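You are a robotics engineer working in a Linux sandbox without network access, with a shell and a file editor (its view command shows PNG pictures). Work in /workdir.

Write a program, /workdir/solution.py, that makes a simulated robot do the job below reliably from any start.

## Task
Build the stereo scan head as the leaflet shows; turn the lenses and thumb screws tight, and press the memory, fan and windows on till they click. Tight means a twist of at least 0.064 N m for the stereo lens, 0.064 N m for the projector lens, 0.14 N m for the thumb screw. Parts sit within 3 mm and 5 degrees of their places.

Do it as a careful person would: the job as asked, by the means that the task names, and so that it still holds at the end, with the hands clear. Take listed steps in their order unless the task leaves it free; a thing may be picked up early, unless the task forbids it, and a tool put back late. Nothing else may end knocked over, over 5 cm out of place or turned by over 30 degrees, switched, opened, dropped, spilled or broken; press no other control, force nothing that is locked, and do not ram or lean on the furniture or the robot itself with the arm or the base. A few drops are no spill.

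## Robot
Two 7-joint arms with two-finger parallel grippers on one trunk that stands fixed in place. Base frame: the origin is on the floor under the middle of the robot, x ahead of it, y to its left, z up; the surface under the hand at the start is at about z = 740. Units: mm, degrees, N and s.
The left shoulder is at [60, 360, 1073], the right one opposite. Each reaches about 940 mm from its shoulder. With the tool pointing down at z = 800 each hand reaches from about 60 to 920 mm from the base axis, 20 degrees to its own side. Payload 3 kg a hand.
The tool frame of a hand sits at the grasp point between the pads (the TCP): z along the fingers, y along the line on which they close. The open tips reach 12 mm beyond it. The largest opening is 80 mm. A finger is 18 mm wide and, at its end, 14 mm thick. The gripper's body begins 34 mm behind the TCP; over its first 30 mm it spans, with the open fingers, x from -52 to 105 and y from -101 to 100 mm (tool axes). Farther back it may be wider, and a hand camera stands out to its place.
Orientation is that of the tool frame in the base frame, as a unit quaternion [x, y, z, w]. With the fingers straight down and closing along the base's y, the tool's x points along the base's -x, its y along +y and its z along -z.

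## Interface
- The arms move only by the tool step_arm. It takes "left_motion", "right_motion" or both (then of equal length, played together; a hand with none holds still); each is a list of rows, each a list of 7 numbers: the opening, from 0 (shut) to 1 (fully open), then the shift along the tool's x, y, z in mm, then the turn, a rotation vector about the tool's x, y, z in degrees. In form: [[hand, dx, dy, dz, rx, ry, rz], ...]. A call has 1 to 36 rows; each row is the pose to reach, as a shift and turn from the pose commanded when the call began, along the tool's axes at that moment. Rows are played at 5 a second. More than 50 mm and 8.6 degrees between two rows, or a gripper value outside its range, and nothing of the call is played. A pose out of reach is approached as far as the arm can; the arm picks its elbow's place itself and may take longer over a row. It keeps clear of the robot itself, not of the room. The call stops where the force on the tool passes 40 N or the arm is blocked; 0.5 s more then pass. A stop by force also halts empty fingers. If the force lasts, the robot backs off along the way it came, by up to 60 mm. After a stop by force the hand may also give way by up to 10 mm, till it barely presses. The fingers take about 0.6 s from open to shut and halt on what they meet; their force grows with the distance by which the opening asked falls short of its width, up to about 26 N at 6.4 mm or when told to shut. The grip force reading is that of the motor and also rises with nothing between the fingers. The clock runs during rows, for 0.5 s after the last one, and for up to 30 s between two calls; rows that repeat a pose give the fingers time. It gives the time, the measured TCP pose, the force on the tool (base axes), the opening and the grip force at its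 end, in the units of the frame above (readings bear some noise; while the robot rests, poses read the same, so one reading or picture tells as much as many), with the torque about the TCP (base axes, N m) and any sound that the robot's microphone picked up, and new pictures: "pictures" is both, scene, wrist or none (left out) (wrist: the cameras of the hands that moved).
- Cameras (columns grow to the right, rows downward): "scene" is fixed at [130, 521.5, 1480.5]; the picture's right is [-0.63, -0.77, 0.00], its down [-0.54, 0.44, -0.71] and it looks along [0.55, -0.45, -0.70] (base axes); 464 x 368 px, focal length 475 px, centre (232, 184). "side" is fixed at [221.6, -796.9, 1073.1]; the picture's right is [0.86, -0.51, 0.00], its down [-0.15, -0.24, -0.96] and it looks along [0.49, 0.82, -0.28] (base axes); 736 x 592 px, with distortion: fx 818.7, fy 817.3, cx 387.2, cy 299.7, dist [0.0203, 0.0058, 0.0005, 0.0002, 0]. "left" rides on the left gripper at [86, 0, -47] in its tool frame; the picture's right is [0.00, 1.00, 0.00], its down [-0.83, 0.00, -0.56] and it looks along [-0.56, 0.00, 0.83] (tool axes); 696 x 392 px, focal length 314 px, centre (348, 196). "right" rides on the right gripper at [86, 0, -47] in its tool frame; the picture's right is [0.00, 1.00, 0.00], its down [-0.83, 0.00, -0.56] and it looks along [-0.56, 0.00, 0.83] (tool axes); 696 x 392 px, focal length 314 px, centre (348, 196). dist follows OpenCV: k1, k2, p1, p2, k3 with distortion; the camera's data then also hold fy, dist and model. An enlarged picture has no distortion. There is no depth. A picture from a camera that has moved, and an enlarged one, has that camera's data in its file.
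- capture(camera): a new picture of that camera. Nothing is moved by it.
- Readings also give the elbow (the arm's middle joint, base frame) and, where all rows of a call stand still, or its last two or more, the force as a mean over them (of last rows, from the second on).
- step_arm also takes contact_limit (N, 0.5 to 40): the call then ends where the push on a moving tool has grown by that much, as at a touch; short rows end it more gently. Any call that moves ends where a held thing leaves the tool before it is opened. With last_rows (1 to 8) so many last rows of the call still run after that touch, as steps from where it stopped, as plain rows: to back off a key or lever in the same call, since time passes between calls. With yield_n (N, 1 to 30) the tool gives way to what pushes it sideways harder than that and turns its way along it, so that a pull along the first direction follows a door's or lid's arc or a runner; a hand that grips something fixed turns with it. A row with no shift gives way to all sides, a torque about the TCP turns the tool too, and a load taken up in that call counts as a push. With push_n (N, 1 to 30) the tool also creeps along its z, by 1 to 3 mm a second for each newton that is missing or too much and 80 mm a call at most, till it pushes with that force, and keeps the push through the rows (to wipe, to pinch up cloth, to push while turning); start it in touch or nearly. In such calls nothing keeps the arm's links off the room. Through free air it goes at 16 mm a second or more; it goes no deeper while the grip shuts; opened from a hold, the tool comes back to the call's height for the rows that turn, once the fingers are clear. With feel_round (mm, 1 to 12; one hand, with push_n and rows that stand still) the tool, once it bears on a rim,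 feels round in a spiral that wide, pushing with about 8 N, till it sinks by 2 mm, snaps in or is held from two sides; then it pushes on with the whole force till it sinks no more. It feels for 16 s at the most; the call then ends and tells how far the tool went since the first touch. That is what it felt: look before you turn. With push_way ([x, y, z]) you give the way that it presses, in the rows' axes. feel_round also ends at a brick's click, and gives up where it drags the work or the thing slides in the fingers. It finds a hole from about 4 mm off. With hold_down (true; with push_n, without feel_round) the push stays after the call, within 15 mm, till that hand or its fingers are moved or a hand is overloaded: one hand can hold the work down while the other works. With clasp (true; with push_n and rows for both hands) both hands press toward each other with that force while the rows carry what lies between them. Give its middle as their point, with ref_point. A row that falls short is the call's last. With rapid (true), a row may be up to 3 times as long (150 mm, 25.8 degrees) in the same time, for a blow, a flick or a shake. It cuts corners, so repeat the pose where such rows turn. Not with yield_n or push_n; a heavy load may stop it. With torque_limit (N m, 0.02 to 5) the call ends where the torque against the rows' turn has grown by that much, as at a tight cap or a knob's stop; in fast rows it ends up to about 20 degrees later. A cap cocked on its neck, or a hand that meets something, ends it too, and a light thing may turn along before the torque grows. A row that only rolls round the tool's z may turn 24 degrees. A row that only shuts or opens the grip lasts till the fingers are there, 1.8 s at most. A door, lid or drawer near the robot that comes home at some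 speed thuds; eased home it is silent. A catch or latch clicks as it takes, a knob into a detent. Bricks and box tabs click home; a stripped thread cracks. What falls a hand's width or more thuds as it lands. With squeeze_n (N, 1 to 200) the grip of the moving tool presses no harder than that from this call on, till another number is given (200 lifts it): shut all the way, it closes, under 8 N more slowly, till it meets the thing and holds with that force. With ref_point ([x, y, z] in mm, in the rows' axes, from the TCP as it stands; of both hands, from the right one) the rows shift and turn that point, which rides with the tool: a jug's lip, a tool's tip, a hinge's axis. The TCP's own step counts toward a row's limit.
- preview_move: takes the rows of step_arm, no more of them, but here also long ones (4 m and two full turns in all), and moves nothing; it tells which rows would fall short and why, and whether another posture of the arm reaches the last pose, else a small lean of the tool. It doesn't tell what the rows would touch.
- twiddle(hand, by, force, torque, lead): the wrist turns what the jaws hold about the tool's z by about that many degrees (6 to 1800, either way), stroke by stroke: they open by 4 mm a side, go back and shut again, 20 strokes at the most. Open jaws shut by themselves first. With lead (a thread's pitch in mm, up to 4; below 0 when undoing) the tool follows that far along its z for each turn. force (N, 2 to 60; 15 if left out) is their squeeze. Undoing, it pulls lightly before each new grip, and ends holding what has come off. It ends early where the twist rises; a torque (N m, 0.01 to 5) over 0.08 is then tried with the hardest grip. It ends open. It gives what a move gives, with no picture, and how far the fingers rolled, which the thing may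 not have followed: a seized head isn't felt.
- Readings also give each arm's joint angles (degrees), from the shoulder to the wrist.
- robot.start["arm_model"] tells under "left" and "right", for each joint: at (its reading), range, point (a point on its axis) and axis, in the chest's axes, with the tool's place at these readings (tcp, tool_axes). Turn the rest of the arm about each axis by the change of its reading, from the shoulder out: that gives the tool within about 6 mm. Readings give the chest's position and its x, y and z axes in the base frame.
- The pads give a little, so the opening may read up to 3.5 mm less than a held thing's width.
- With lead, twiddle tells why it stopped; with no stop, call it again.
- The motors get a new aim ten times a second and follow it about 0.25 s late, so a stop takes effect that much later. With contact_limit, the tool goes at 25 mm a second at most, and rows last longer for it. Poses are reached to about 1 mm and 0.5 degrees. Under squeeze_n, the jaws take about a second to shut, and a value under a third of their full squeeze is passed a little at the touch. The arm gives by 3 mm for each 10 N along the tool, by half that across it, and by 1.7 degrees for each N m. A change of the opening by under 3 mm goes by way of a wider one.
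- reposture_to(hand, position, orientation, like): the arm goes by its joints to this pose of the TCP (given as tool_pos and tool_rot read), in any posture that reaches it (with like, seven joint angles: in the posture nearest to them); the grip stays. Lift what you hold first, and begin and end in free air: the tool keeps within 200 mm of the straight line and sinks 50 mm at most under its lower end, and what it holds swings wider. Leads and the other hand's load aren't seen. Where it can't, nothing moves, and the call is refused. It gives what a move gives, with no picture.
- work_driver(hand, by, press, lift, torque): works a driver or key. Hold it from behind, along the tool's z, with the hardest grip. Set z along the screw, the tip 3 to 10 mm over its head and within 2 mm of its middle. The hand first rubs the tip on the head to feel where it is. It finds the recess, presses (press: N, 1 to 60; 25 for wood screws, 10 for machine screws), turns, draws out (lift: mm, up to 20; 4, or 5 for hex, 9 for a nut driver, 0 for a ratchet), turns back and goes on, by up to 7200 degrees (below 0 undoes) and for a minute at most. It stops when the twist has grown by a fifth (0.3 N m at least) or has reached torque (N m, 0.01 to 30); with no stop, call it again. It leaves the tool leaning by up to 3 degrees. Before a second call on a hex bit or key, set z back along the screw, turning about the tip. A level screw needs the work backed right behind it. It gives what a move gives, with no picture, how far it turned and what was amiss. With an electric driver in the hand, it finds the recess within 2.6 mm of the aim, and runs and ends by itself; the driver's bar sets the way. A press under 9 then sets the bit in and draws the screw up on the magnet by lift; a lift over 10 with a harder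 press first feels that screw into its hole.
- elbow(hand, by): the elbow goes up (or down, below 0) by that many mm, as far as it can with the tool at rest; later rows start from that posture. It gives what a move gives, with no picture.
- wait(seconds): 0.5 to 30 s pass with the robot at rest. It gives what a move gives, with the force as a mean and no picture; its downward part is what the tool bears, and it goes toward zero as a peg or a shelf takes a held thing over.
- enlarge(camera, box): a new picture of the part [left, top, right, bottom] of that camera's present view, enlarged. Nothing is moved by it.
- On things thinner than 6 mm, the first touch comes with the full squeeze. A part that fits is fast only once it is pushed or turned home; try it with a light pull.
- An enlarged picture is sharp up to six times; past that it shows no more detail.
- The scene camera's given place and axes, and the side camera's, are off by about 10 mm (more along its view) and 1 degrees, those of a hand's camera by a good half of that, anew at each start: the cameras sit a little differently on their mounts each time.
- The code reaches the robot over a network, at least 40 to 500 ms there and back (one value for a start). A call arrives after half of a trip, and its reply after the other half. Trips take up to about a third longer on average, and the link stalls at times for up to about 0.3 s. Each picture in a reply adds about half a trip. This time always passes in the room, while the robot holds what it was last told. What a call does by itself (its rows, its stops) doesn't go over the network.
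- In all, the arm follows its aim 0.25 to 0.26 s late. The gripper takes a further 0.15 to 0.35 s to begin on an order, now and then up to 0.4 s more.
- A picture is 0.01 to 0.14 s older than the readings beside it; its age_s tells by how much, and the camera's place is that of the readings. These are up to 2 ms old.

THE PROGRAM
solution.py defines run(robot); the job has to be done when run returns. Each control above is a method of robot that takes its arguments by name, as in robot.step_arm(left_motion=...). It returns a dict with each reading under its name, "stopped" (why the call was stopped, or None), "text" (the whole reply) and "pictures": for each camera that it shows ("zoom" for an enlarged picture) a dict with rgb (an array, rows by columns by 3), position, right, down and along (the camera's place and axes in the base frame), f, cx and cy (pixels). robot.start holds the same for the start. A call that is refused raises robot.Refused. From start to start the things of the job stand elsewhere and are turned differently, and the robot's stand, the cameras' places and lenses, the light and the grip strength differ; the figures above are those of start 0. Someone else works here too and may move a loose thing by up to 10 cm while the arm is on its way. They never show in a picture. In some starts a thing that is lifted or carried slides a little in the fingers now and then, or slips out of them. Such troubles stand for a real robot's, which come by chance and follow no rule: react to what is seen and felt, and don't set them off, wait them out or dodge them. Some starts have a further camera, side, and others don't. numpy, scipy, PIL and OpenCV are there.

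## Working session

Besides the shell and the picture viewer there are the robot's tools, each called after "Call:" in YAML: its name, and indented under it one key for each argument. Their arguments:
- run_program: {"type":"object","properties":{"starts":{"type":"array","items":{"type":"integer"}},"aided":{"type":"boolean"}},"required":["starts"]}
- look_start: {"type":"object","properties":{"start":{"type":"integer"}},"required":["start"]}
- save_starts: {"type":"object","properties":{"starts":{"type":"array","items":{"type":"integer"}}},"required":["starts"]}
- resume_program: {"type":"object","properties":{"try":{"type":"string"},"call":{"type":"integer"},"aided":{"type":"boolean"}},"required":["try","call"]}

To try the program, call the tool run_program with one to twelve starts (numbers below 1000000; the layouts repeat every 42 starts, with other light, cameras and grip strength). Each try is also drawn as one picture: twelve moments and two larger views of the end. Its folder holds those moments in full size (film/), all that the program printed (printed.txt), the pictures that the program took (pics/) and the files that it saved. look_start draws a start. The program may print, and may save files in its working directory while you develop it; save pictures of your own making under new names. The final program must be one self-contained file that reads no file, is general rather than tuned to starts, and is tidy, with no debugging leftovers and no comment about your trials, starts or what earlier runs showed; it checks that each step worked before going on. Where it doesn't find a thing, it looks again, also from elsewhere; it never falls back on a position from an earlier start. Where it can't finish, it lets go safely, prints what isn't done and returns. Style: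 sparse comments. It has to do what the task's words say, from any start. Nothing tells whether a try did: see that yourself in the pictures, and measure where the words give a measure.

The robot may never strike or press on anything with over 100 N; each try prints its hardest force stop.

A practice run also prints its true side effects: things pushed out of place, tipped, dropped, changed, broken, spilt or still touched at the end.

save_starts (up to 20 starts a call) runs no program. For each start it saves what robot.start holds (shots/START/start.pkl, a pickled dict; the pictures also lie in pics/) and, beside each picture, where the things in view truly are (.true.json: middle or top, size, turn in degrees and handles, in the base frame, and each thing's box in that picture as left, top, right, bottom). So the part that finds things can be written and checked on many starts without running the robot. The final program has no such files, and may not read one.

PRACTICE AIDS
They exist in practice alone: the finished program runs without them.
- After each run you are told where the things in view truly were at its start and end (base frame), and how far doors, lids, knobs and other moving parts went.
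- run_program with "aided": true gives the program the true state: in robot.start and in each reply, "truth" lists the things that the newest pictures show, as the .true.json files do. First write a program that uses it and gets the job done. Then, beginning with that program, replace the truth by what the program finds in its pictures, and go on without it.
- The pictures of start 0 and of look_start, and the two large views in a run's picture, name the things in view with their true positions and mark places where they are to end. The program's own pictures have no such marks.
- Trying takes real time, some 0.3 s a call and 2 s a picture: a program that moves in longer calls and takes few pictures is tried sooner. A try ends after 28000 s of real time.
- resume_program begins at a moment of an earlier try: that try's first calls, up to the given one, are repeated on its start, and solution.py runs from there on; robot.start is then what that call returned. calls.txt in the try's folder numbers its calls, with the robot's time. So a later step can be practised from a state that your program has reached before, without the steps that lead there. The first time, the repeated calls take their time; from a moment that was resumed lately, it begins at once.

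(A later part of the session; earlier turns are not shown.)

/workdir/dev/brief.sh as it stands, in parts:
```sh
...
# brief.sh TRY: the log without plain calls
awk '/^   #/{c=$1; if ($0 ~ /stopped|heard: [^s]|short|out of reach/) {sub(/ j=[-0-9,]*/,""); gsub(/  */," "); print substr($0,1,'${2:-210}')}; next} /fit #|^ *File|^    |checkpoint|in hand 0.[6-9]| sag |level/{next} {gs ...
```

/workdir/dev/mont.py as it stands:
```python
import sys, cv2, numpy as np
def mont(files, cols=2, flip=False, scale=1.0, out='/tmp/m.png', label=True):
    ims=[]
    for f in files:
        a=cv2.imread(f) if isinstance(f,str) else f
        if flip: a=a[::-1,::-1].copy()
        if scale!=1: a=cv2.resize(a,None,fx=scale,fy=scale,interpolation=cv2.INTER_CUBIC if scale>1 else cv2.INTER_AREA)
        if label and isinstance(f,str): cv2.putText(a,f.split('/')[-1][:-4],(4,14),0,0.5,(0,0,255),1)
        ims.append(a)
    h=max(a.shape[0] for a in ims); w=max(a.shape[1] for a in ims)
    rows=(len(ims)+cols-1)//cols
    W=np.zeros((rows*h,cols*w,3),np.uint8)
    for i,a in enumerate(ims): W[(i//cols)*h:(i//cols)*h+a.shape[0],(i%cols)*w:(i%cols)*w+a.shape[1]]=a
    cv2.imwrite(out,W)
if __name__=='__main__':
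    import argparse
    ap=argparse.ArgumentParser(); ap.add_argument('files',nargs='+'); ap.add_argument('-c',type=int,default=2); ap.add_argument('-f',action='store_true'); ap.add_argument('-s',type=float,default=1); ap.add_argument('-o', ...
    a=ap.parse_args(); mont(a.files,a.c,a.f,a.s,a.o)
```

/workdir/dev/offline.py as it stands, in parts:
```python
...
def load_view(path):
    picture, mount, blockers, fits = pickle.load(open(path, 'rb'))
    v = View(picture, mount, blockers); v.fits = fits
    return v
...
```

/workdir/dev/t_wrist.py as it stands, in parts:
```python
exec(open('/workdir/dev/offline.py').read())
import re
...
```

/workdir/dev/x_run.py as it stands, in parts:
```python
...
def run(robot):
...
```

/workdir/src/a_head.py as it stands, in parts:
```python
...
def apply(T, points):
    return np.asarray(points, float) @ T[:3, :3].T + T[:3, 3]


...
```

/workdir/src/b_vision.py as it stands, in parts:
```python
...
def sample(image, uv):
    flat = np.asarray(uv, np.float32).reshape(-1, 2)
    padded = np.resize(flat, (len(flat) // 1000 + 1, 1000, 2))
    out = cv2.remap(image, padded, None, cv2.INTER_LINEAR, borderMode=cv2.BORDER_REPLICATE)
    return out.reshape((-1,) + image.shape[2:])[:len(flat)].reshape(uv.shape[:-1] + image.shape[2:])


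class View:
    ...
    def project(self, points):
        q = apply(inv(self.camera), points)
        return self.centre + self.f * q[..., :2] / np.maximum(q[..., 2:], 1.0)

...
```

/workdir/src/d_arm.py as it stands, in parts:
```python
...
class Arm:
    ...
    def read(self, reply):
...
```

```bash
cd /workdir && awk '/^memory \//{p=1} /checkpoint projector call/{p=0} p' runs/037_start21/log.txt | sed 's/ j=[-0-9,]*//; s/  */ /g' | cut -c1-150 | grep -v "step_arm . 4 t" | head -60; ls runs/037_start21/v0[4-9]*.jpg runs/037_start21/v1[0-3]*.jpg | tr '\n' ' '; python3 dev/mont.py runs/037_start21/v050.jpg runs/037_start21/v058.jpg runs/037_start21/v071.jpg runs/037_start21/v077.jpg -c 2 -s 1
```

```text
memory / memory module final left 5.95 [-0. -0. 22.] (array([ 0., -0., 0.]), 14.2559261961024) 7 3 None
 #78 step_arm r 16 t=200 p=[ 479.9 -429.4 1029.2] F=[-0.9 0.3 0.2] M=-0.030 g=0 w=35.3 
 #79 step_arm l 22 t=206 p=[830.7 343.3 839.8] F=[ 0.9 -0.9 1. ] M=0.000 g=0 w=16.5 
 #81 step_arm l 5 t=208 p=[842.4 296.5 825.3] F=[-0.1 -0.6 -0.2] M=0.020 g=0 w=16.5 
 fit #82 ['MEMORY'] moved [ 0.3 0.65 -0. ] [ 0. -0. -0.49] support 0.87 0.69
 #83 step_arm l 10 {'contact_limit': 8} t=212 p=[842.3 296.2 780.5] F=[0.4 1.1 0.9] M=0.000 g=0 w=16.5 
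 #84 step_arm l 3 t=214 p=[842.2 296.2 780.5] F=[ 0.1 -0.6 0. ] M=0.020 g=45 w=2.2 
 fit #85 ['MEMORY'] moved [ 0.21 -0.61 -0.18] [ 0.16 -0.33 0.4 ] support 0.93 0.27
 in hand 0.93
 #86 step_arm l 7 {'contact_limit': 10} t=217 p=[842.3 296.9 805. ] F=[-0.5 0. 0.2] M=-0.010 g=45 w=2.2 
 #87 step_arm l 22 t=223 p=[663.3 37.8 831.7] F=[ 0.7 -0.1 0. ] M=0.030 g=45 w=2.2 
 fit #88 ['MEMORY'] moved [-0.03 -0. 0.1 ] [ 0. -0. -0.] support 0.83 0.50
 sag -0.10 0.83
 fit #89 ['BOARD'] moved [-0.43 0.51 0. ] [-0. 0. -0.39] support 0.82 0.88
 #90 step_arm l 6 {'contact_limit': 6} t=227 p=[665. 38.1 799.2] F=[-0.8 0.3 0.4] M=0.000 g=45 w=2.2 
 #94 step_arm l 11 {'push_n': 4, 'yield_n': 1.5} t=235 p=[665.7 37.7 793.8] F=[-1. 0.9 3.9] M=0.010 g=45 w=2.2 
 level [-0.15 0.82 -0.5 ] [-0.01 0.34 0.05]
 #95 step_arm l 6 {'push_n': 8} t=237 p=[665.6 38. 791.9] F=[-3.5 0.9 8.1] M=-0.010 g=45 w=2.2 
 #96 step_arm l 6 {'push_n': 14} t=239 p=[665.7 37.7 788.5] F=[-4.1 3. 12.3] M=-0.040 g=45 w=2.2 heard: snap
 #97 step_arm l 5 {'push_n': 1} t=241 p=[665.6 37.7 788.6] F=[0.3 0.5 0.8] M=0.010 g=45 w=2.2 
 #98 step_arm l 3 t=243 p=[665.6 37.7 788.6] F=[-0.3 0. -0.7] M=0.000 g=0 w=10.7 
 #99 step_arm l 7 t=245 p=[664.8 38.3 834. ] F=[-0.6 0.4 0.3] M=0.000 g=0 w=10.7 
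 fit #100 ['MEMORY'] moved [ 0.23 -1.9 0. ] [-0. 0. 0.11] support 0.93 0.67
 left [ 0.09 -1.22] 0.16 0.93
== checkpoint memory call 100
fan / fan final left 4.40 [-0. 0. 16.] (array([0., 0., 0.]), -98.32188715305142) 7 32.70 None
 #101 step_arm l 19 t=251 p=[602.9 333.7 799.9] F=[-0.4 0.7 0.4] M=0.020 g=0 w=46.2 
 fit #102 ['FAN'] moved [ 0.25 0.07 -0. ] [-0. 0. 0.17] support 0.90 1.00
 #103 step_arm l 10 {'contact_limit': 8} t=254 p=[601.7 335.2 755.4] F=[ 0.2 0. -0.1] M=-0.020 g=0 w=46.2 
 #105 step_arm l 3 t=258 p=[601.6 334.2 756. ] F=[ 0.6 -0.2 -0.6] M=0.000 g=45 w=31.9 
 fit #106 ['FAN'] moved [ 0.58 -0.13 -0.04] [-0.06 -0.24 0.12] support 0.82 0.59
 in hand 0.82
 #107 step_arm l 7 {'contact_limit': 10} t=261 p=[601.3 334.3 780.8] F=[-1.5 -0.3 0.5] M=0.010 g=45 w=31.9 
 #108 step_arm l 19 t=266 p=[665.5 73. 839.6] F=[-0.3 -0.5 0.7] M=-0.020 g=45 w=31.9 
 fit #109 ['FAN'] moved [-0. -0. -0.27] [ 0. -0. -0.] support 0.74 0.59
 sag 0.27 0.74
 fit #110 ['SINK'] moved [-0.11 0.01 0. ] [-0. 0. 0.52] support 0.92 0.77
 #111 step_arm l 7 {'contact_limit': 6} t=270 p=[665.1 72. 806.9] F=[-0.5 0.6 0.2] M=0.000 g=45 w=31.9 
 #114 step_arm l 12 {'push_n': 4, 'yield_n': 1.5} t=276 p=[666.1 72.1 800.8] F=[0.1 0.4 2.9] M=-0.020 g=45 w=31.9 heard: snap
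 level [-0.4 0.19 -0.3 ] [-0.24 0.08 -0.2 ]
 #115 step_arm l 5 {'push_n': 1} t=278 p=[665.9 72.1 801. ] F=[0.8 1.1 0.7] M=-0.040 g=45 w=31.9 
 #116 step_arm l 3 t=280 p=[665.9 72.2 801. ] F=[ 0.4 -0.2 -1. ] M=0.010 g=0 w=40.1 
 #117 step_arm l 7 t=282 p=[665.2 72. 845.8] F=[ 0.2 -0.3 0.3] M=0.050 g=0 w=40.1 
 fit #118 ['FAN'] moved [1.25 0.17 0. ] [-0. 0. 0.18] support 0.88 1.00
 left [0.88 0.13] 0.01 0.88
== checkpoint fan call 118
projector / pattern projector final right 1.66 [ 0. -0. 25.] (array([-0., 0., 0.]), 102.0479430332595) 7 42 None
 #119 step_arm l 16 t=288 p=[ 478.3 428.8 1030.1] F=[-0.2 -0.7 -0.3] M=0.010 g=0 w=40.1 
 #120 step_arm r 26 t=294 p=[ 580.1 -397.3 809.1] F=[ 0.2 -0.1 0.2] M=-0.030 g=0 w=56.3 
 fit #121 ['PROJECTOR'] moved [ 0.1 -0.28 -0. ] [-0. 0. 0.49] support 0.85 1.00
 #122 step_arm r 10 {'contact_limit': 8} t=298 p=[ 580.1 -397.6 764.7] F=[1. 0.5 0.2] M=-0.010 g=0 w=56.3 
 #126 step_arm r 3 t=305 p=[ 581.2 -396.7 765.2] F=[0.4 0.4 0.1] M=0.000 g=45 w=41.3 
 fit #127 ['PROJECTOR'] moved [ 0.15 -0.02 -0.55] [ 0.3 -1.47 -0.23] support 0.77 0.70
 in hand 0.77
 #128 step_arm r 7 {'contact_limit': 10} t=308 p=[ 581.6 -397. 789.7] F=[ 1. -0.3 -1.4] M=0.020 g=45 w=41.3 
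 #129 step_arm r 25 t=314 p=[661.3 -19.8 823. ] F=[ 0.1 -0.3 -0.5] M=0.000 g=44 w=41.3 
 fit #130 ['PROJECTOR'] moved [-0. -0. 0.06] [ 0. -0. 0.] support 0.77 0.70
 sag -0.06 0.77
 fit #131 ['CHASSIS'] moved [-0.08 0.01 -0. ] [-0. 0. 0.] support 0.80 0.22
 #132 step_arm r 6 {'contact_limit': 6} t=319 p=[659.9 -19.7 790.7] F=[ 0.9 0. -1.9] M=-0.030 g=46 w=41.3 
runs/037_start21/v046.jpg runs/037_start21/v049.jpg runs/037_start21/v050.jpg runs/037_start21/v058.jpg runs/037_start21/v061.jpg runs/037_start21/v067.jpg runs/037_start21/v070.jpg runs/037_start21/v071.jpg runs/037_start21/v077.jpg runs/037_start21/v082.jpg runs/037_start21/v085.jpg runs/037_start21/v088.jpg runs/037_start21/v089.jpg runs/037_start21/v100.jpg runs/037_start21/v102.jpg runs/037_start21/v106.jpg runs/037_start21/v109.jpg runs/037_start21/v110.jpg runs/037_start21/v118.jpg runs/037_start21/v121.jpg runs/037_start21/v127.jpg runs/037_start21/v130.jpg runs/037_start21/v131.jpg runs/037_start21/v137.jpg runs/037_start21/v139.jpg 
```

View /tmp/m.png

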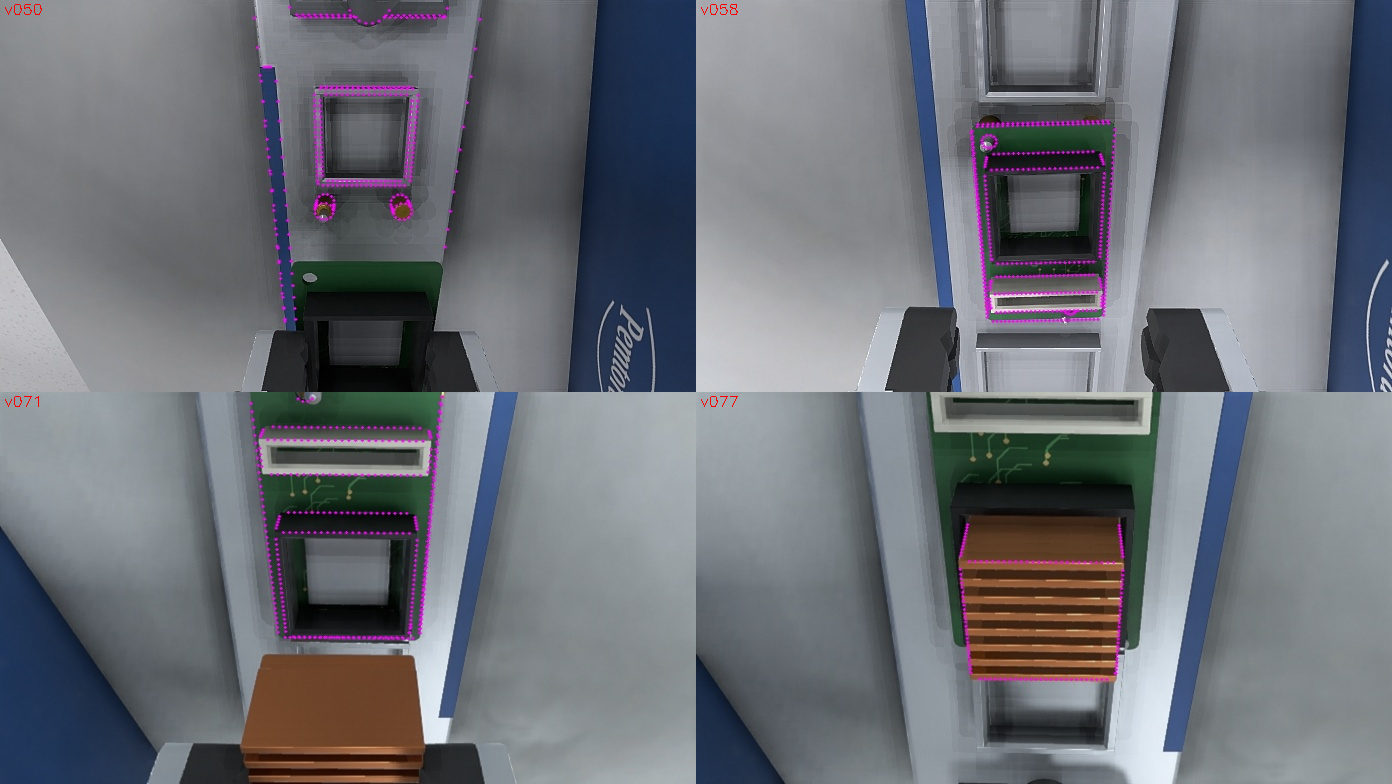

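```bash
cd /workdir && sed -n '590,700p' runs/037_start27/log.txt | sed 's/ j=[-0-9,]*//; s/  */ /g' | cut -c1-210 | grep -v "step_arm . 4 t"
```

```text
 #492 step_arm r 15 t=1286 p=[ 479.7 -431.9 1025. ] F=[-0.5 0.9 -0.2] M=-0.020 g=0 w=66.1 
 #493 step_arm l 29 t=1293 p=[854.7 249.5 820. ] F=[ 0.4 0.6 -1.5] M=-0.020 g=0 w=35.4 
 fit #494 ['SCREW'] moved [-0.29 0.3 0. ] [-0. -0. -0.] support 0.76 0.97
 #495 step_arm l 10 {'contact_limit': 8} t=1296 p=[854. 252.1 774.6] F=[-0.2 -0.5 0.3] M=0.030 g=0 w=35.4 
 #501 step_arm l 3 t=1305 p=[854.5 252.4 775.3] F=[-0.5 0.4 0. ] M=-0.010 g=23 w=20.7 
 fit #502 ['SCREW'] moved [-3.11 1.2 1.57] [ 1.27 3.76 -0.01] support 0.86 0.47
 in hand 0.86
 #503 step_arm l 7 {'contact_limit': 10} t=1307 p=[854. 252.6 799.7] F=[ 0. -0.4 -0.7] M=0.010 g=24 w=20.7 
 #504 step_arm l 15 t=1309 p=[827.5 239.3 893.2] F=[-0.1 0.7 0.8] M=0.050 g=16 w=0.0 stopped in row 7 (left hand): the held thing left the tool; the commanded pose is now the measured one
LOST the thumb screw has left the fingers
 #505 step_arm l 3 t=1310 p=[827.9 240.1 891.9] F=[-0.8 0. 0.4] M=-0.010 g=0 w=9.7 
 #506 step_arm l 7 t=1312 p=[827.3 240.2 930.4] F=[ 0. -0.5 -1.4] M=-0.030 g=0 w=9.7 
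== checkpoint seek call 506
 #507 step_arm l 5 t=1314 p=[852.9 278.6 927.4] F=[ 0.7 -0.6 -0.2] M=-0.010 g=0 w=80.0 
 #509 step_arm l 12 t=1317 p=[805.6 279.6 927.5] F=[ 0.2 -0.3 0.1] M=0.000 g=0 w=80.0 
 #511 step_arm l 20 t=1322 p=[805.1 200.6 926.8] F=[ 1.5 -0.5 -0.9] M=-0.010 g=0 w=80.0 
 place thumb screw 0.59 [905.95 209.8 742. ]
 #513 step_arm l 15 t=1328 p=[870.4 191. 826.1] F=[ 0.3 -0.1 -0.7] M=0.020 g=0 w=80.0 
 #515 step_arm l 18 t=1332 p=[886.4 246. 827.1] F=[ 0.9 -0.2 0.5] M=-0.030 g=0 w=80.0 
 #517 step_arm l 18 t=1336 p=[886.1 197.9 832. ] F=[ 0.2 -0.3 -0.1] M=-0.010 g=0 w=80.0 
 sighting thumb screw 0.72 0.94 [900.72 211.09 764.89] 178.56
 picture s518 accepted
== checkpoint route call 518
left screw / thumb screw handover left 9.47 [-3.78 -6.54 -0.95] (array([ -9.23, -17.74, 0. ]), -27.491699913794807) 7 4.00 None
 #519 step_arm l 22 t=1371 p=[894.4 214.5 810.6] F=[-0.4 -0.4 0.4] M=-0.020 g=0 w=17.4 
 still there 0.84 0.61
 #521 step_arm l 10 {'contact_limit': 8} t=1375 p=[894.6 214.8 765.1] F=[-0.6 0.2 -0.3] M=0.010 g=0 w=17.4 
 #522 step_arm l 3 t=1376 p=[894.6 214.9 765.4] F=[-1. 1.2 1.2] M=0.010 g=23 w=3.7 
 fit #523 ['SCREW'] moved [-0.05 -0.1 0.44] [-0.15 0.09 -0. ] support 0.49 0.05
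 in hand 0.49
 #524 step_arm l 7 {'contact_limit': 10} t=1378 p=[894.2 214.4 789. ] F=[-0.2 0.1 0.9] M=0.030 g=23 w=3.7 
 #525 step_arm l 32 t=1386 p=[563.8 72.6 893.5] F=[0.5 0.7 0.2] M=0.010 g=24 w=3.7 
 #526 step_arm l 8 t=1389 p=[541.8 15. 863.4] F=[ 0.2 -0.3 0.9] M=0.040 g=18 w=0.1 heard: thud, thud, thud | stopped in row 8 (left hand): the held thing left the tool; the commanded pose is now the measured on
LOST the thumb screw has left the fingers
 #527 step_arm l 3 t=1390 p=[541.8 15. 863.4] F=[ 0.3 -0.4 -0.2] M=0.030 g=0 w=10.1 
 #528 step_arm l 7 t=1392 p=[565.8 14.9 894.9] F=[0.1 0. 0.2] M=0.030 g=0 w=10.1 
== checkpoint seek call 528
 #529 step_arm l 27 t=1398 p=[502.7 -23.1 926. ] F=[-0.4 -0.4 -0.2] M=-0.030 g=0 w=79.9 
 #531 step_arm l 21 t=1404 p=[539.1 0.4 931.8] F=[0. 0.5 0.2] M=-0.020 g=0 w=79.9 
 #533 step_arm l 21 t=1408 p=[579. -21.8 926.5] F=[-1. -0.8 0.3] M=-0.030 g=0 w=79.9 
 place thumb screw 0.16 [671.85 6.21 796. ]
 #535 step_arm l 15 t=1414 p=[651.7 -6. 885.6] F=[-0.6 1.3 -0.3] M=-0.040 g=0 w=79.9 
 #537 step_arm l 18 t=1419 p=[653. 41.3 879.6] F=[-0.2 0.6 -0.7] M=-0.020 g=0 w=79.9 
 #539 step_arm l 18 t=1423 p=[636.9 -14. 878.5] F=[-0.5 -0.1 0.3] M=-0.030 g=0 w=79.9 
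 sighting thumb screw 0.22 0.63 [670.65 -3.27 801.04] 128.93
 picture s540 rejected
 #541 step_arm l 14 t=1452 p=[ 478.8 429.6 1032.5] F=[-0.4 -1. 0.5] M=0.020 g=0 w=79.9 
 #542 step_arm r 22 t=1457 p=[631.6 6. 875.2] F=[ 0.2 -0.7 0.5] M=-0.010 g=0 w=79.9 
 #544 step_arm r 8 t=1460 p=[689.1 -26.1 882.9] F=[ 0.5 0. -0.2] M=-0.020 g=0 w=79.9 
 #546 step_arm r 18 t=1464 p=[646.5 -49.4 877.1] F=[ 0.6 0.7 -0.2] M=-0.040 g=0 w=79.9 
 sighting thumb screw 0.31 0.65 [654.46 5.15 781.07] 56.78
 picture s547 rejected
 place thumb screw 0.15 [665.85 108.21 838. ]
 #548 step_arm r 14 t=1493 p=[ 481.2 -430.3 1033. ] F=[0. 0.4 0.5] M=0.030 g=0 w=79.9 
 #549 reposture_to r {'position': [481.2, -430.3, 1033.0], 'like': [-9.475557036551672, 0, 0, 120, 0, 60, -9.49017537314134], 'orientation': [0.0, 0.999999500000375, 0.0, 0.000999999500000375]} t=1497 p=[ 481.2
 #550 step_arm l 18 t=1502 p=[630.6 87.5 920.9] F=[ 1.2 -0.1 0.4] M=0.000 g=0 w=79.9 
 #552 step_arm l 18 t=1506 p=[644.8 144.3 922.5] F=[-0.9 -0.4 -1.5] M=-0.020 g=0 w=79.9 
 #554 step_arm l 18 t=1510 p=[647.5 96.3 928.7] F=[ 1.2 -0.4 -0.8] M=-0.020 g=0 w=79.9 
 sighting thumb screw 0.30 0.66 [657.94 115.8 845.59] 39.16
 picture s555 rejected
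 place thumb screw 0.14 [479.85 138.21 742. ]
 #556 step_arm l 17 t=1538 p=[522.3 137.5 825.1] F=[ 0.3 0.1 -0.2] M=0.000 g=0 w=79.9 
 #558 step_arm l 18 t=1543 p=[479.5 115.8 832.2] F=[-0.6 -0.3 0. ] M=-0.030 g=0 w=79.9 
 #560 step_arm l 25 t=1548 p=[474.5 129. 835.3] F=[-0.1 0.1 0.5] M=0.020 g=0 w=79.9 
 sighting thumb screw 0.17 0.82 [471.31 165.26 763.91] 173.70
 picture s561 rejected
 #564 step_arm l 25 t=1578 p=[478.5 140.6 836.2] F=[-0.6 0.4 0.1] M=-0.010 g=0 w=79.9 
 #566 step_arm l 18 t=1582 p=[518. 161.8 828.6] F=[ 0.2 -1.8 1.2] M=0.000 g=0 w=79.9 
 sighting thumb screw 0.16 0.86 [462.8 156.8 738. ] 17.35
 picture s567 rejected
 place thumb screw 0.14 [479.85 6.21 742. ]
 #568 step_arm l 7 t=1606 p=[521.6 7.4 826. ] F=[-1. 0.3 -0.3] M=-0.020 g=0 w=79.9 
 #570 step_arm l 17 t=1610 p=[480. 15.6 835.1] F=[-0.8 0.2 -0.3] M=-0.010 g=0 w=79.9 
 #572 step_arm l 17 t=1614 p=[439.7 7. 826.8] F=[-0.4 -0.2 0.2] M=0.010 g=0 w=79.9 
 sighting thumb screw 0.09 0.80 [488.49 -12.57 744.22] 50.76
 picture s573 rejected
 #574 step_arm l 14 t=1642 p=[ 477.7 429.7 1029.3] F=[0.7 0.9 0.3] M=0.000 g=0 w=79.9 
 #575 reposture_to l {'position': [477.7, 429.7, 1029.3], 'like': [-9.473443714837506, 0, 0, 120, 0, 60, -9.255241614782022], 'orientation': [-0.0009999985000033748, 0.999998500003375, 0.0009999985000033748, -0
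 #576 step_arm r 24 t=1650 p=[438.1 -8.9 830.5] F=[ 0.3 0.5 -0.6] M=0.000 g=0 w=79.9 
 #578 step_arm r 17 t=1654 p=[478. -20.6 838.1] F=[ 0.5 -1. -0.1] M=-0.010 g=0 w=79.9 
 #580 step_arm r 17 t=1658 p=[518. -10.8 830.3] F=[0.5 0.6 0.8] M=0.020 g=0 w=79.9 
 sighting thumb screw 0.11 0.78 [482.23 -24.08 740.44] 37.35
 picture s581 rejected
 #582 step_arm r 25 t=1687 p=[ 485.9 -380.2 1016.1] F=[-0.8 -0.6 0.3] M=0.030 g=0 w=79.9 
 #583 step_arm r 5 t=1689 p=[ 479.6 -430.6 1029.7] F=[ 0.2 -0.6 -0.5] M=-0.030 g=0 w=79.9 
 #584 reposture_to r {'position': [479.6, -430.6, 1029.7], 'like': [-9.550871367899287, 0, 0, 120, 0, 60, -9.743263689004266], 'orientation': [0.0, 0.9999975000093749, 0.00199999500001875, 0.000999997500009375]
 #585 step_arm l 17 t=1698 p=[578.4 100.9 927.1] F=[-0.3 -0.5 0.5] M=0.000 g=0 w=79.9 
 #587 step_arm l 25 t=1703 p=[596.8 138.6 934.4] F=[-0.9 -0.2 0.4] M=-0.020 g=0 w=79.9 
 #589 step_arm l 17 t=1707 p=[646.5 140.8 927.5] F=[-0.4 0.7 0.2] M=0.000 g=0 w=79.9 
 place thumb screw 0.20 [696. 206. 790.]
 #591 step_arm l 21 t=1714 p=[ 503.5 392.8 1017.3] F=[ 0.5 0.4 -0.3] M=0.010 g=0 w=79.9 
 #592 step_arm l 5 t=1715 p=[ 481.5 428.6 1030.9] F=[ 0.2 0.8 -0.1] M=-0.010 g=0 w=79.9 
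 #593 step_arm l 32 t=1722 p=[732.5 226.2 872. ] F=[-0.1 0.2 -0.1] M=-0.010 g=0 w=79.9 
 #595 step_arm l 17 t=1727 p=[690.6 214.7 882.1] F=[0.2 0.1 0.3] M=0.020 g=0 w=79.9 
 #597 step_arm l 13 t=1730 p=[654. 206.5 873.9] F=[-0.5 -0.1 -0.1] M=-0.010 g=0 w=79.9 
 sighting thumb screw 0.21 0.89 [701.23 209.75 769.89] 142.19
 picture s598 rejected
 #599 step_arm l 5 t=1747 p=[658.5 202.2 849.6] F=[-0.1 0.4 0.2] M=0.010 g=0 w=79.9 
 #601 step_arm l 13 t=1751 p=[694.6 213.2 858.6] F=[-1.1 -0.3 0.3] M=-0.010 g=0 w=79.9 
 #603 step_arm l 17 t=1755 p=[735.3 224.9 848.1] F=[0.1 0.4 0. ] M=-0.040 g=0 w=79.9 
 sighting thumb screw 0.22 0.90 [705.09 193.39 748.75] 63.18
 picture s604 rejected
 place thumb screw 0.19 [708. 206. 760.]
 #605 step_arm l 13 t=1780 p=[684.9 206. 849.2] F=[ 0.5 -0.3 -0.5] M=-0.020 g=0 w=79.9 
 #607 step_arm l 13 t=1783 p=[744.6 227.3 843.7] F=[-0.1 0.3 0.8] M=-0.010 g=0 w=79.9 
```

View /workdir/runs/037_start27/film.png

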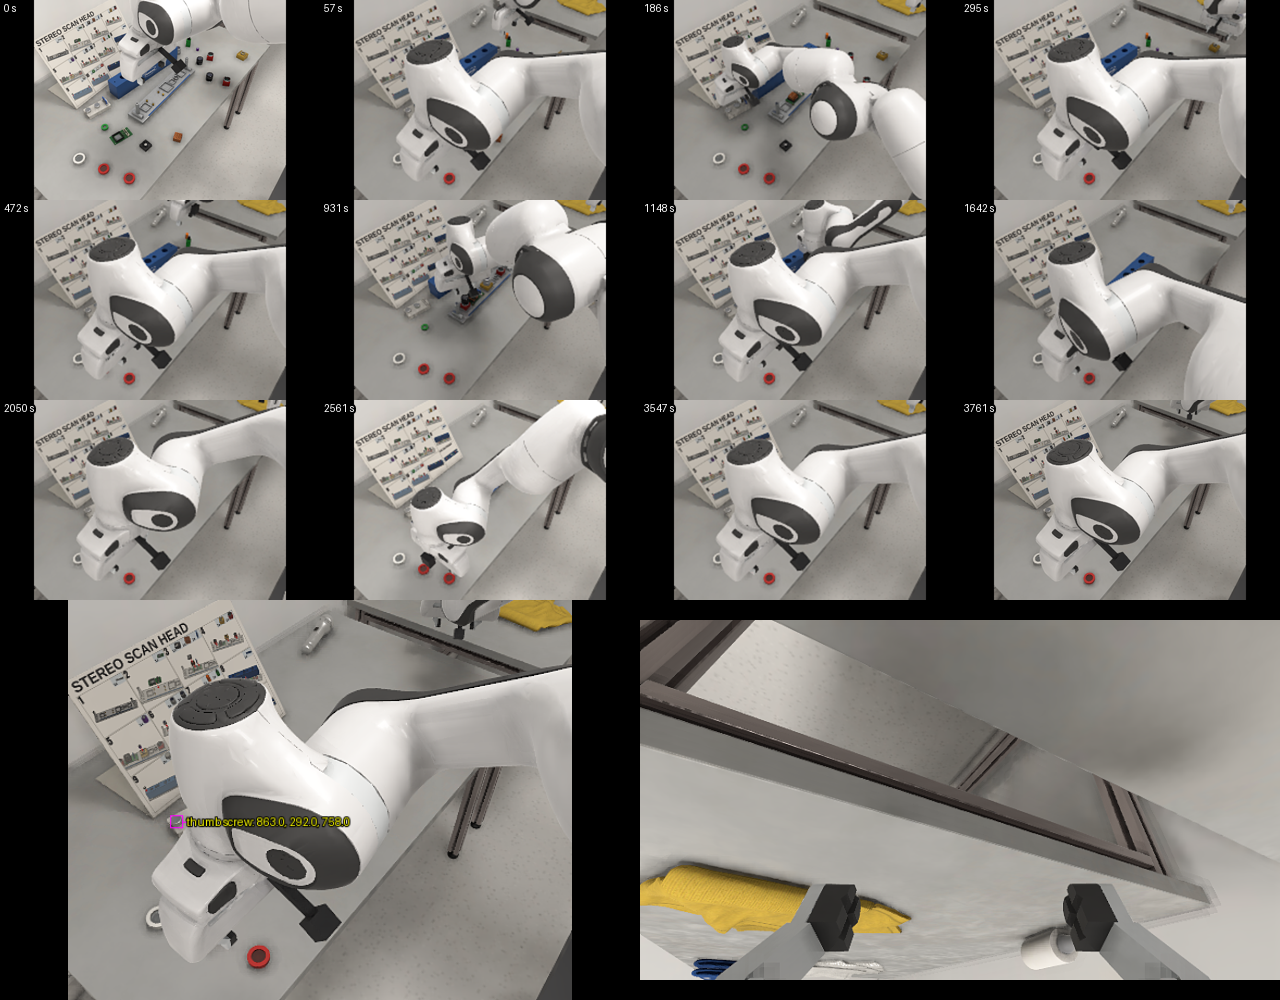

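```bash
cd /workdir && ls *.png 2>/dev/null | head -30; ls runs/002_start0 runs/002_start0/pics runs/003_start0 runs/003_start0/pics runs/004_start0 | head -80
```

```text
runs/002_start0:
a0.pkl
a0.png
a1.pkl
a1.png
calls.txt
film
film.png
pics
printed.txt
solution.py

runs/002_start0/pics:
000_left.json
000_left.png
000_right.json
000_right.png
000_scene.json
000_scene.png
000_side.json
000_side.png
002_left.json
002_left.png
003_zoom.json
003_zoom.png
005_zoom.json
005_zoom.png
006_zoom.json
006_zoom.png
007_zoom.json
007_zoom.png
008_zoom.json
008_zoom.png
009_zoom.json
009_zoom.png
010_zoom.json
010_zoom.png
011_zoom.json
011_zoom.png
012_zoom.json
012_zoom.png

runs/003_start0:
b0.pkl
b0.png
calls.txt
film
film.png
pics
printed.txt
s01.pkl
s01.png
s02.pkl
s02.png
s03.pkl
s03.png
s04.pkl
s04.png
s05.pkl
s05.png
s06.pkl
s06.png
s07.pkl
s07.png
s08.pkl
s08.png
s09.pkl
s09.png
s10.pkl
s10.png
s11.pkl
s11.png
s12.pkl
s12.png
solution.py
t01.pkl
t01.png
t02.pkl
t02.png
```

```bash
cd /workdir && python3 dev/mont.py runs/003_start0/s0[2-9].png runs/003_start0/s1[0-1].png -c 3 -s 0.8; python3 -c "
import cv2; print(cv2.imread('/tmp/m.png').shape)"
```

```text
(1256, 1671, 3)
```

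View /tmp/m.png

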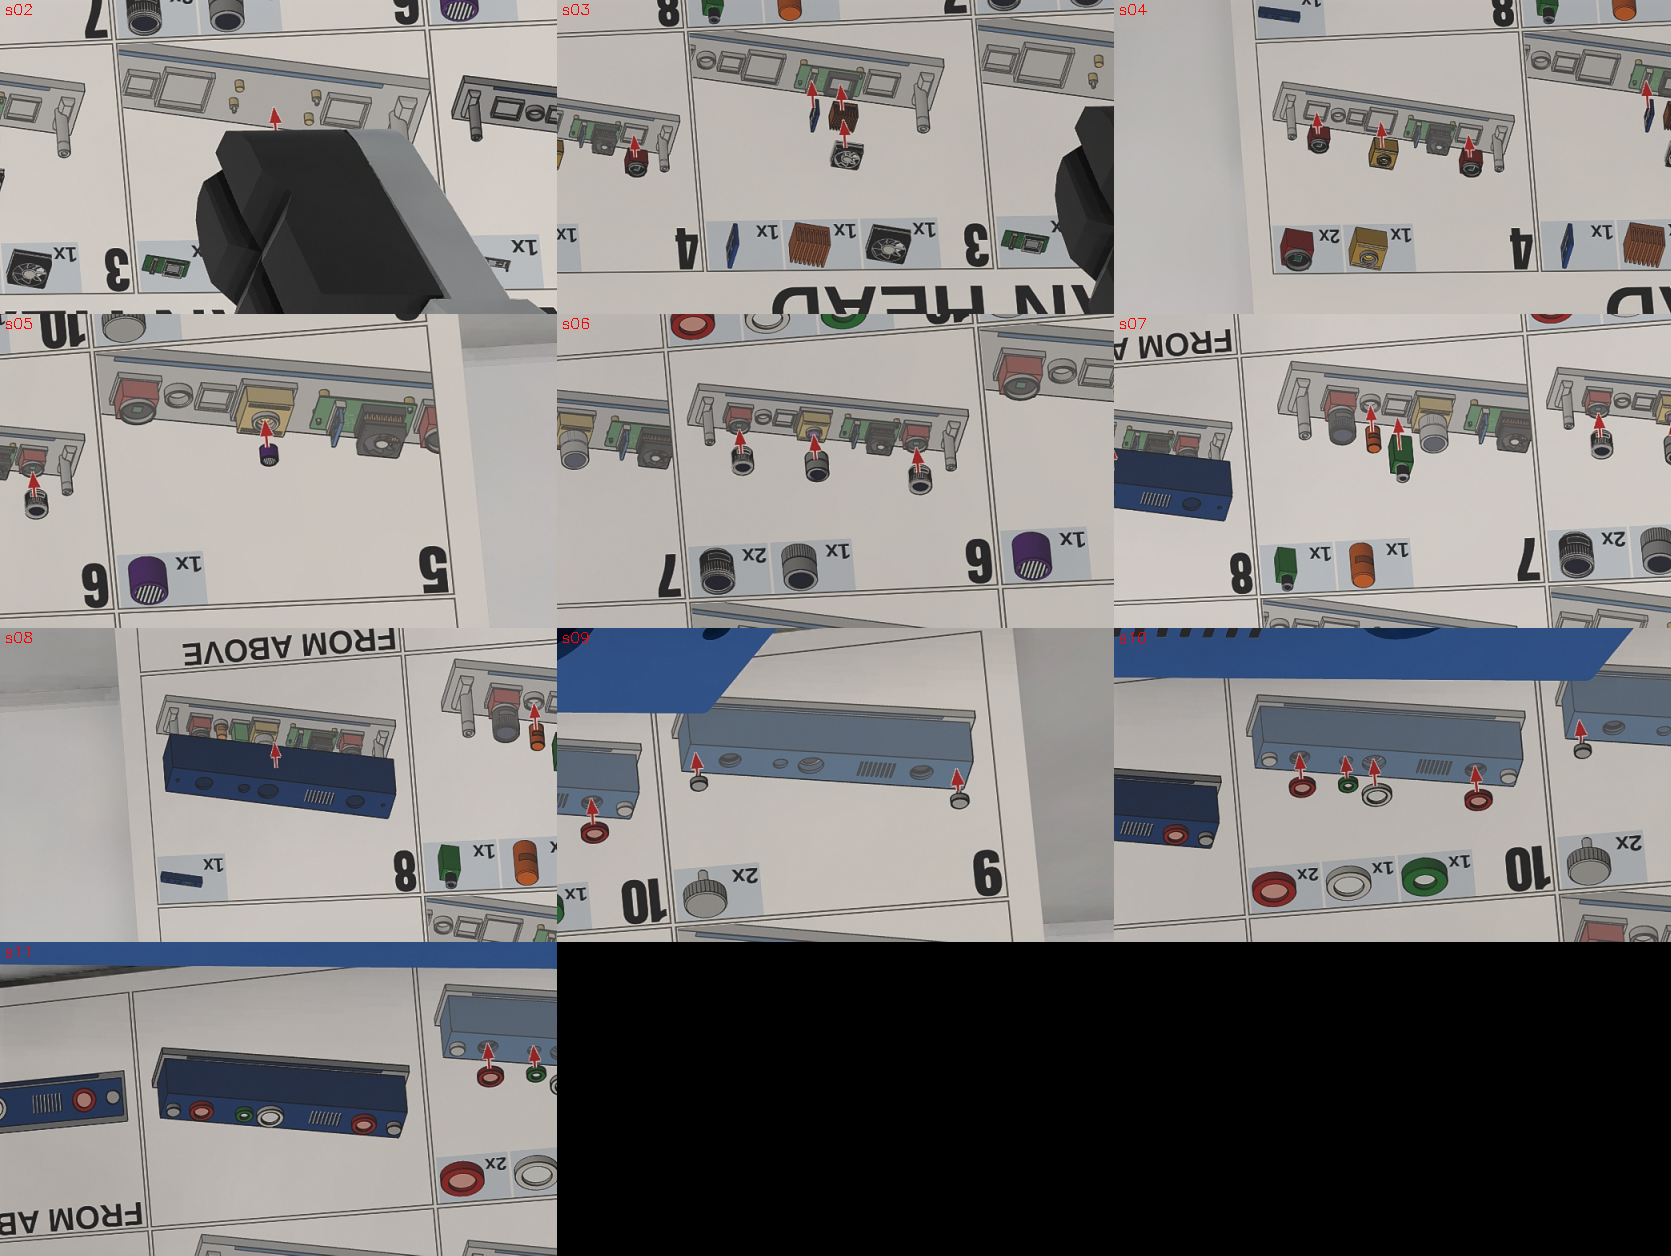

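```bash
cd /workdir && grep -n "CAMERA'\]\|TEXTURE'\]\|FAN'\]\|PROJECTOR'\]" runs/037_start28/log.txt | awk '{print $3,$4}' | tr '\n' ' '; ls runs/005_start0 | head -50
```

```text
#141 ['FAN'] #150 ['FAN'] #153 ['FAN'] #166 ['FAN'] #170 ['FAN'] #178 ['FAN'] #181 ['PROJECTOR'] #187 ['PROJECTOR'] #190 ['PROJECTOR'] #198 ['PROJECTOR'] #201 ['CAMERA'] #212 ['CAMERA'] #239 ['CAMERA'] #243 ['CAMERA'] #252 ['CAMERA'] #259 ['CAMERA'] #262 ['CAMERA'] #269 ['CAMERA'] #272 ['CAMERA'] #280 ['CAMERA'] #283 ['CAMERA'] #297 ['CAMERA'] #310 ['PROJECTOR'] #331 ['PROJECTOR'] #387 ['CAMERA'] #444 ['CAMERA'] #505 ['TEXTURE'] #509 ['TEXTURE'] #512 ['TEXTURE'] #523 ['TEXTURE'] board_a.pkl
board_a.png
board_b.pkl
board_b.png
board_c.pkl
board_c.png
boardz_a.pkl
boardz_a.png
boardz_b.pkl
boardz_b.png
boardz_c.pkl
boardz_c.png
calls.txt
cameramodule567_a.pkl
cameramodule567_a.png
cameramodule567_b.pkl
cameramodule567_b.png
cameramodule567_c.pkl
cameramodule567_c.png
cameramodule567z_a.pkl
cameramodule567z_a.png
cameramodule567z_b.pkl
cameramodule567z_b.png
cameramodule567z_c.pkl
cameramodule567z_c.png
cameramodule574_a.pkl
cameramodule574_a.png
cameramodule574_b.pkl
cameramodule574_b.png
cameramodule574_c.pkl
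cameramodule574_c.png
cameramodule574z_a.pkl
cameramodule574z_a.png
cameramodule574z_b.pkl
cameramodule574z_b.png
cameramodule574z_c.pkl
cameramodule574z_c.png
ch_a0.pkl
ch_a0.png
ch_a1.pkl
ch_a1.png
ch_a2.pkl
ch_a2.png
ch_a3.pkl
ch_a3.png
ch_a4.pkl
ch_a4.png
ch_b0.pkl
ch_b0.png
ch_b1.pkl
```

```bash
cd /workdir && cat > /tmp/o.py <<'E'
exec(open('/workdir/dev/offline.py').read())
ims=[]
def top(run,n,z):
    v=load_view('runs/%s/v%03d.pkl'%(run,n)); T=v.fits[-1][2]
    ax=np.linspace(-18,18,300); g=np.stack(np.meshgrid(ax,-ax,[z]),-1)[:,:,0]
    im=sample(v.rgb,v.project(apply(T,g))).astype(np.uint8)[:,:,::-1].copy()
    cv2.putText(im,'%s %d'%(run[-2:],n),(3,15),0,0.5,(0,0,255),1); return im
a=[top('037_start28',n,28) for n in (201,239,269,272,297)]
b=[cv2.resize(cv2.imread('runs/005_start0/%s.png'%n)[:,152:544],(300,300)) for n in ('cameramodule567z_a','cameramodule567z_b','cameramodule567z_c','cameramodule574z_a','cameramodule574z_b')]
cv2.imwrite('/tmp/m.png',np.vstack([np.hstack(a),np.hstack(b)]))
E
python3 /tmp/o.py; ls runs/005_start0/*z_a.png
```

```text
runs/005_start0/boardz_a.png
runs/005_start0/cameramodule567z_a.png
runs/005_start0/cameramodule574z_a.png
runs/005_start0/dryingcartridge636z_a.png
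runs/005_start0/fanz_a.png
runs/005_start0/patternprojector528z_a.png
runs/005_start0/projectorlens781z_a.png
runs/005_start0/rackz_a.png
runs/005_start0/sinkz_a.png
runs/005_start0/stereolens666z_a.png
runs/005_start0/stereolens685z_a.png
runs/005_start0/stripeslide627z_a.png
runs/005_start0/texturecamera815z_a.png
runs/005_start0/wingz_a.png
runs/005_start0/winrz_a.png
runs/005_start0/winwz_a.png
```

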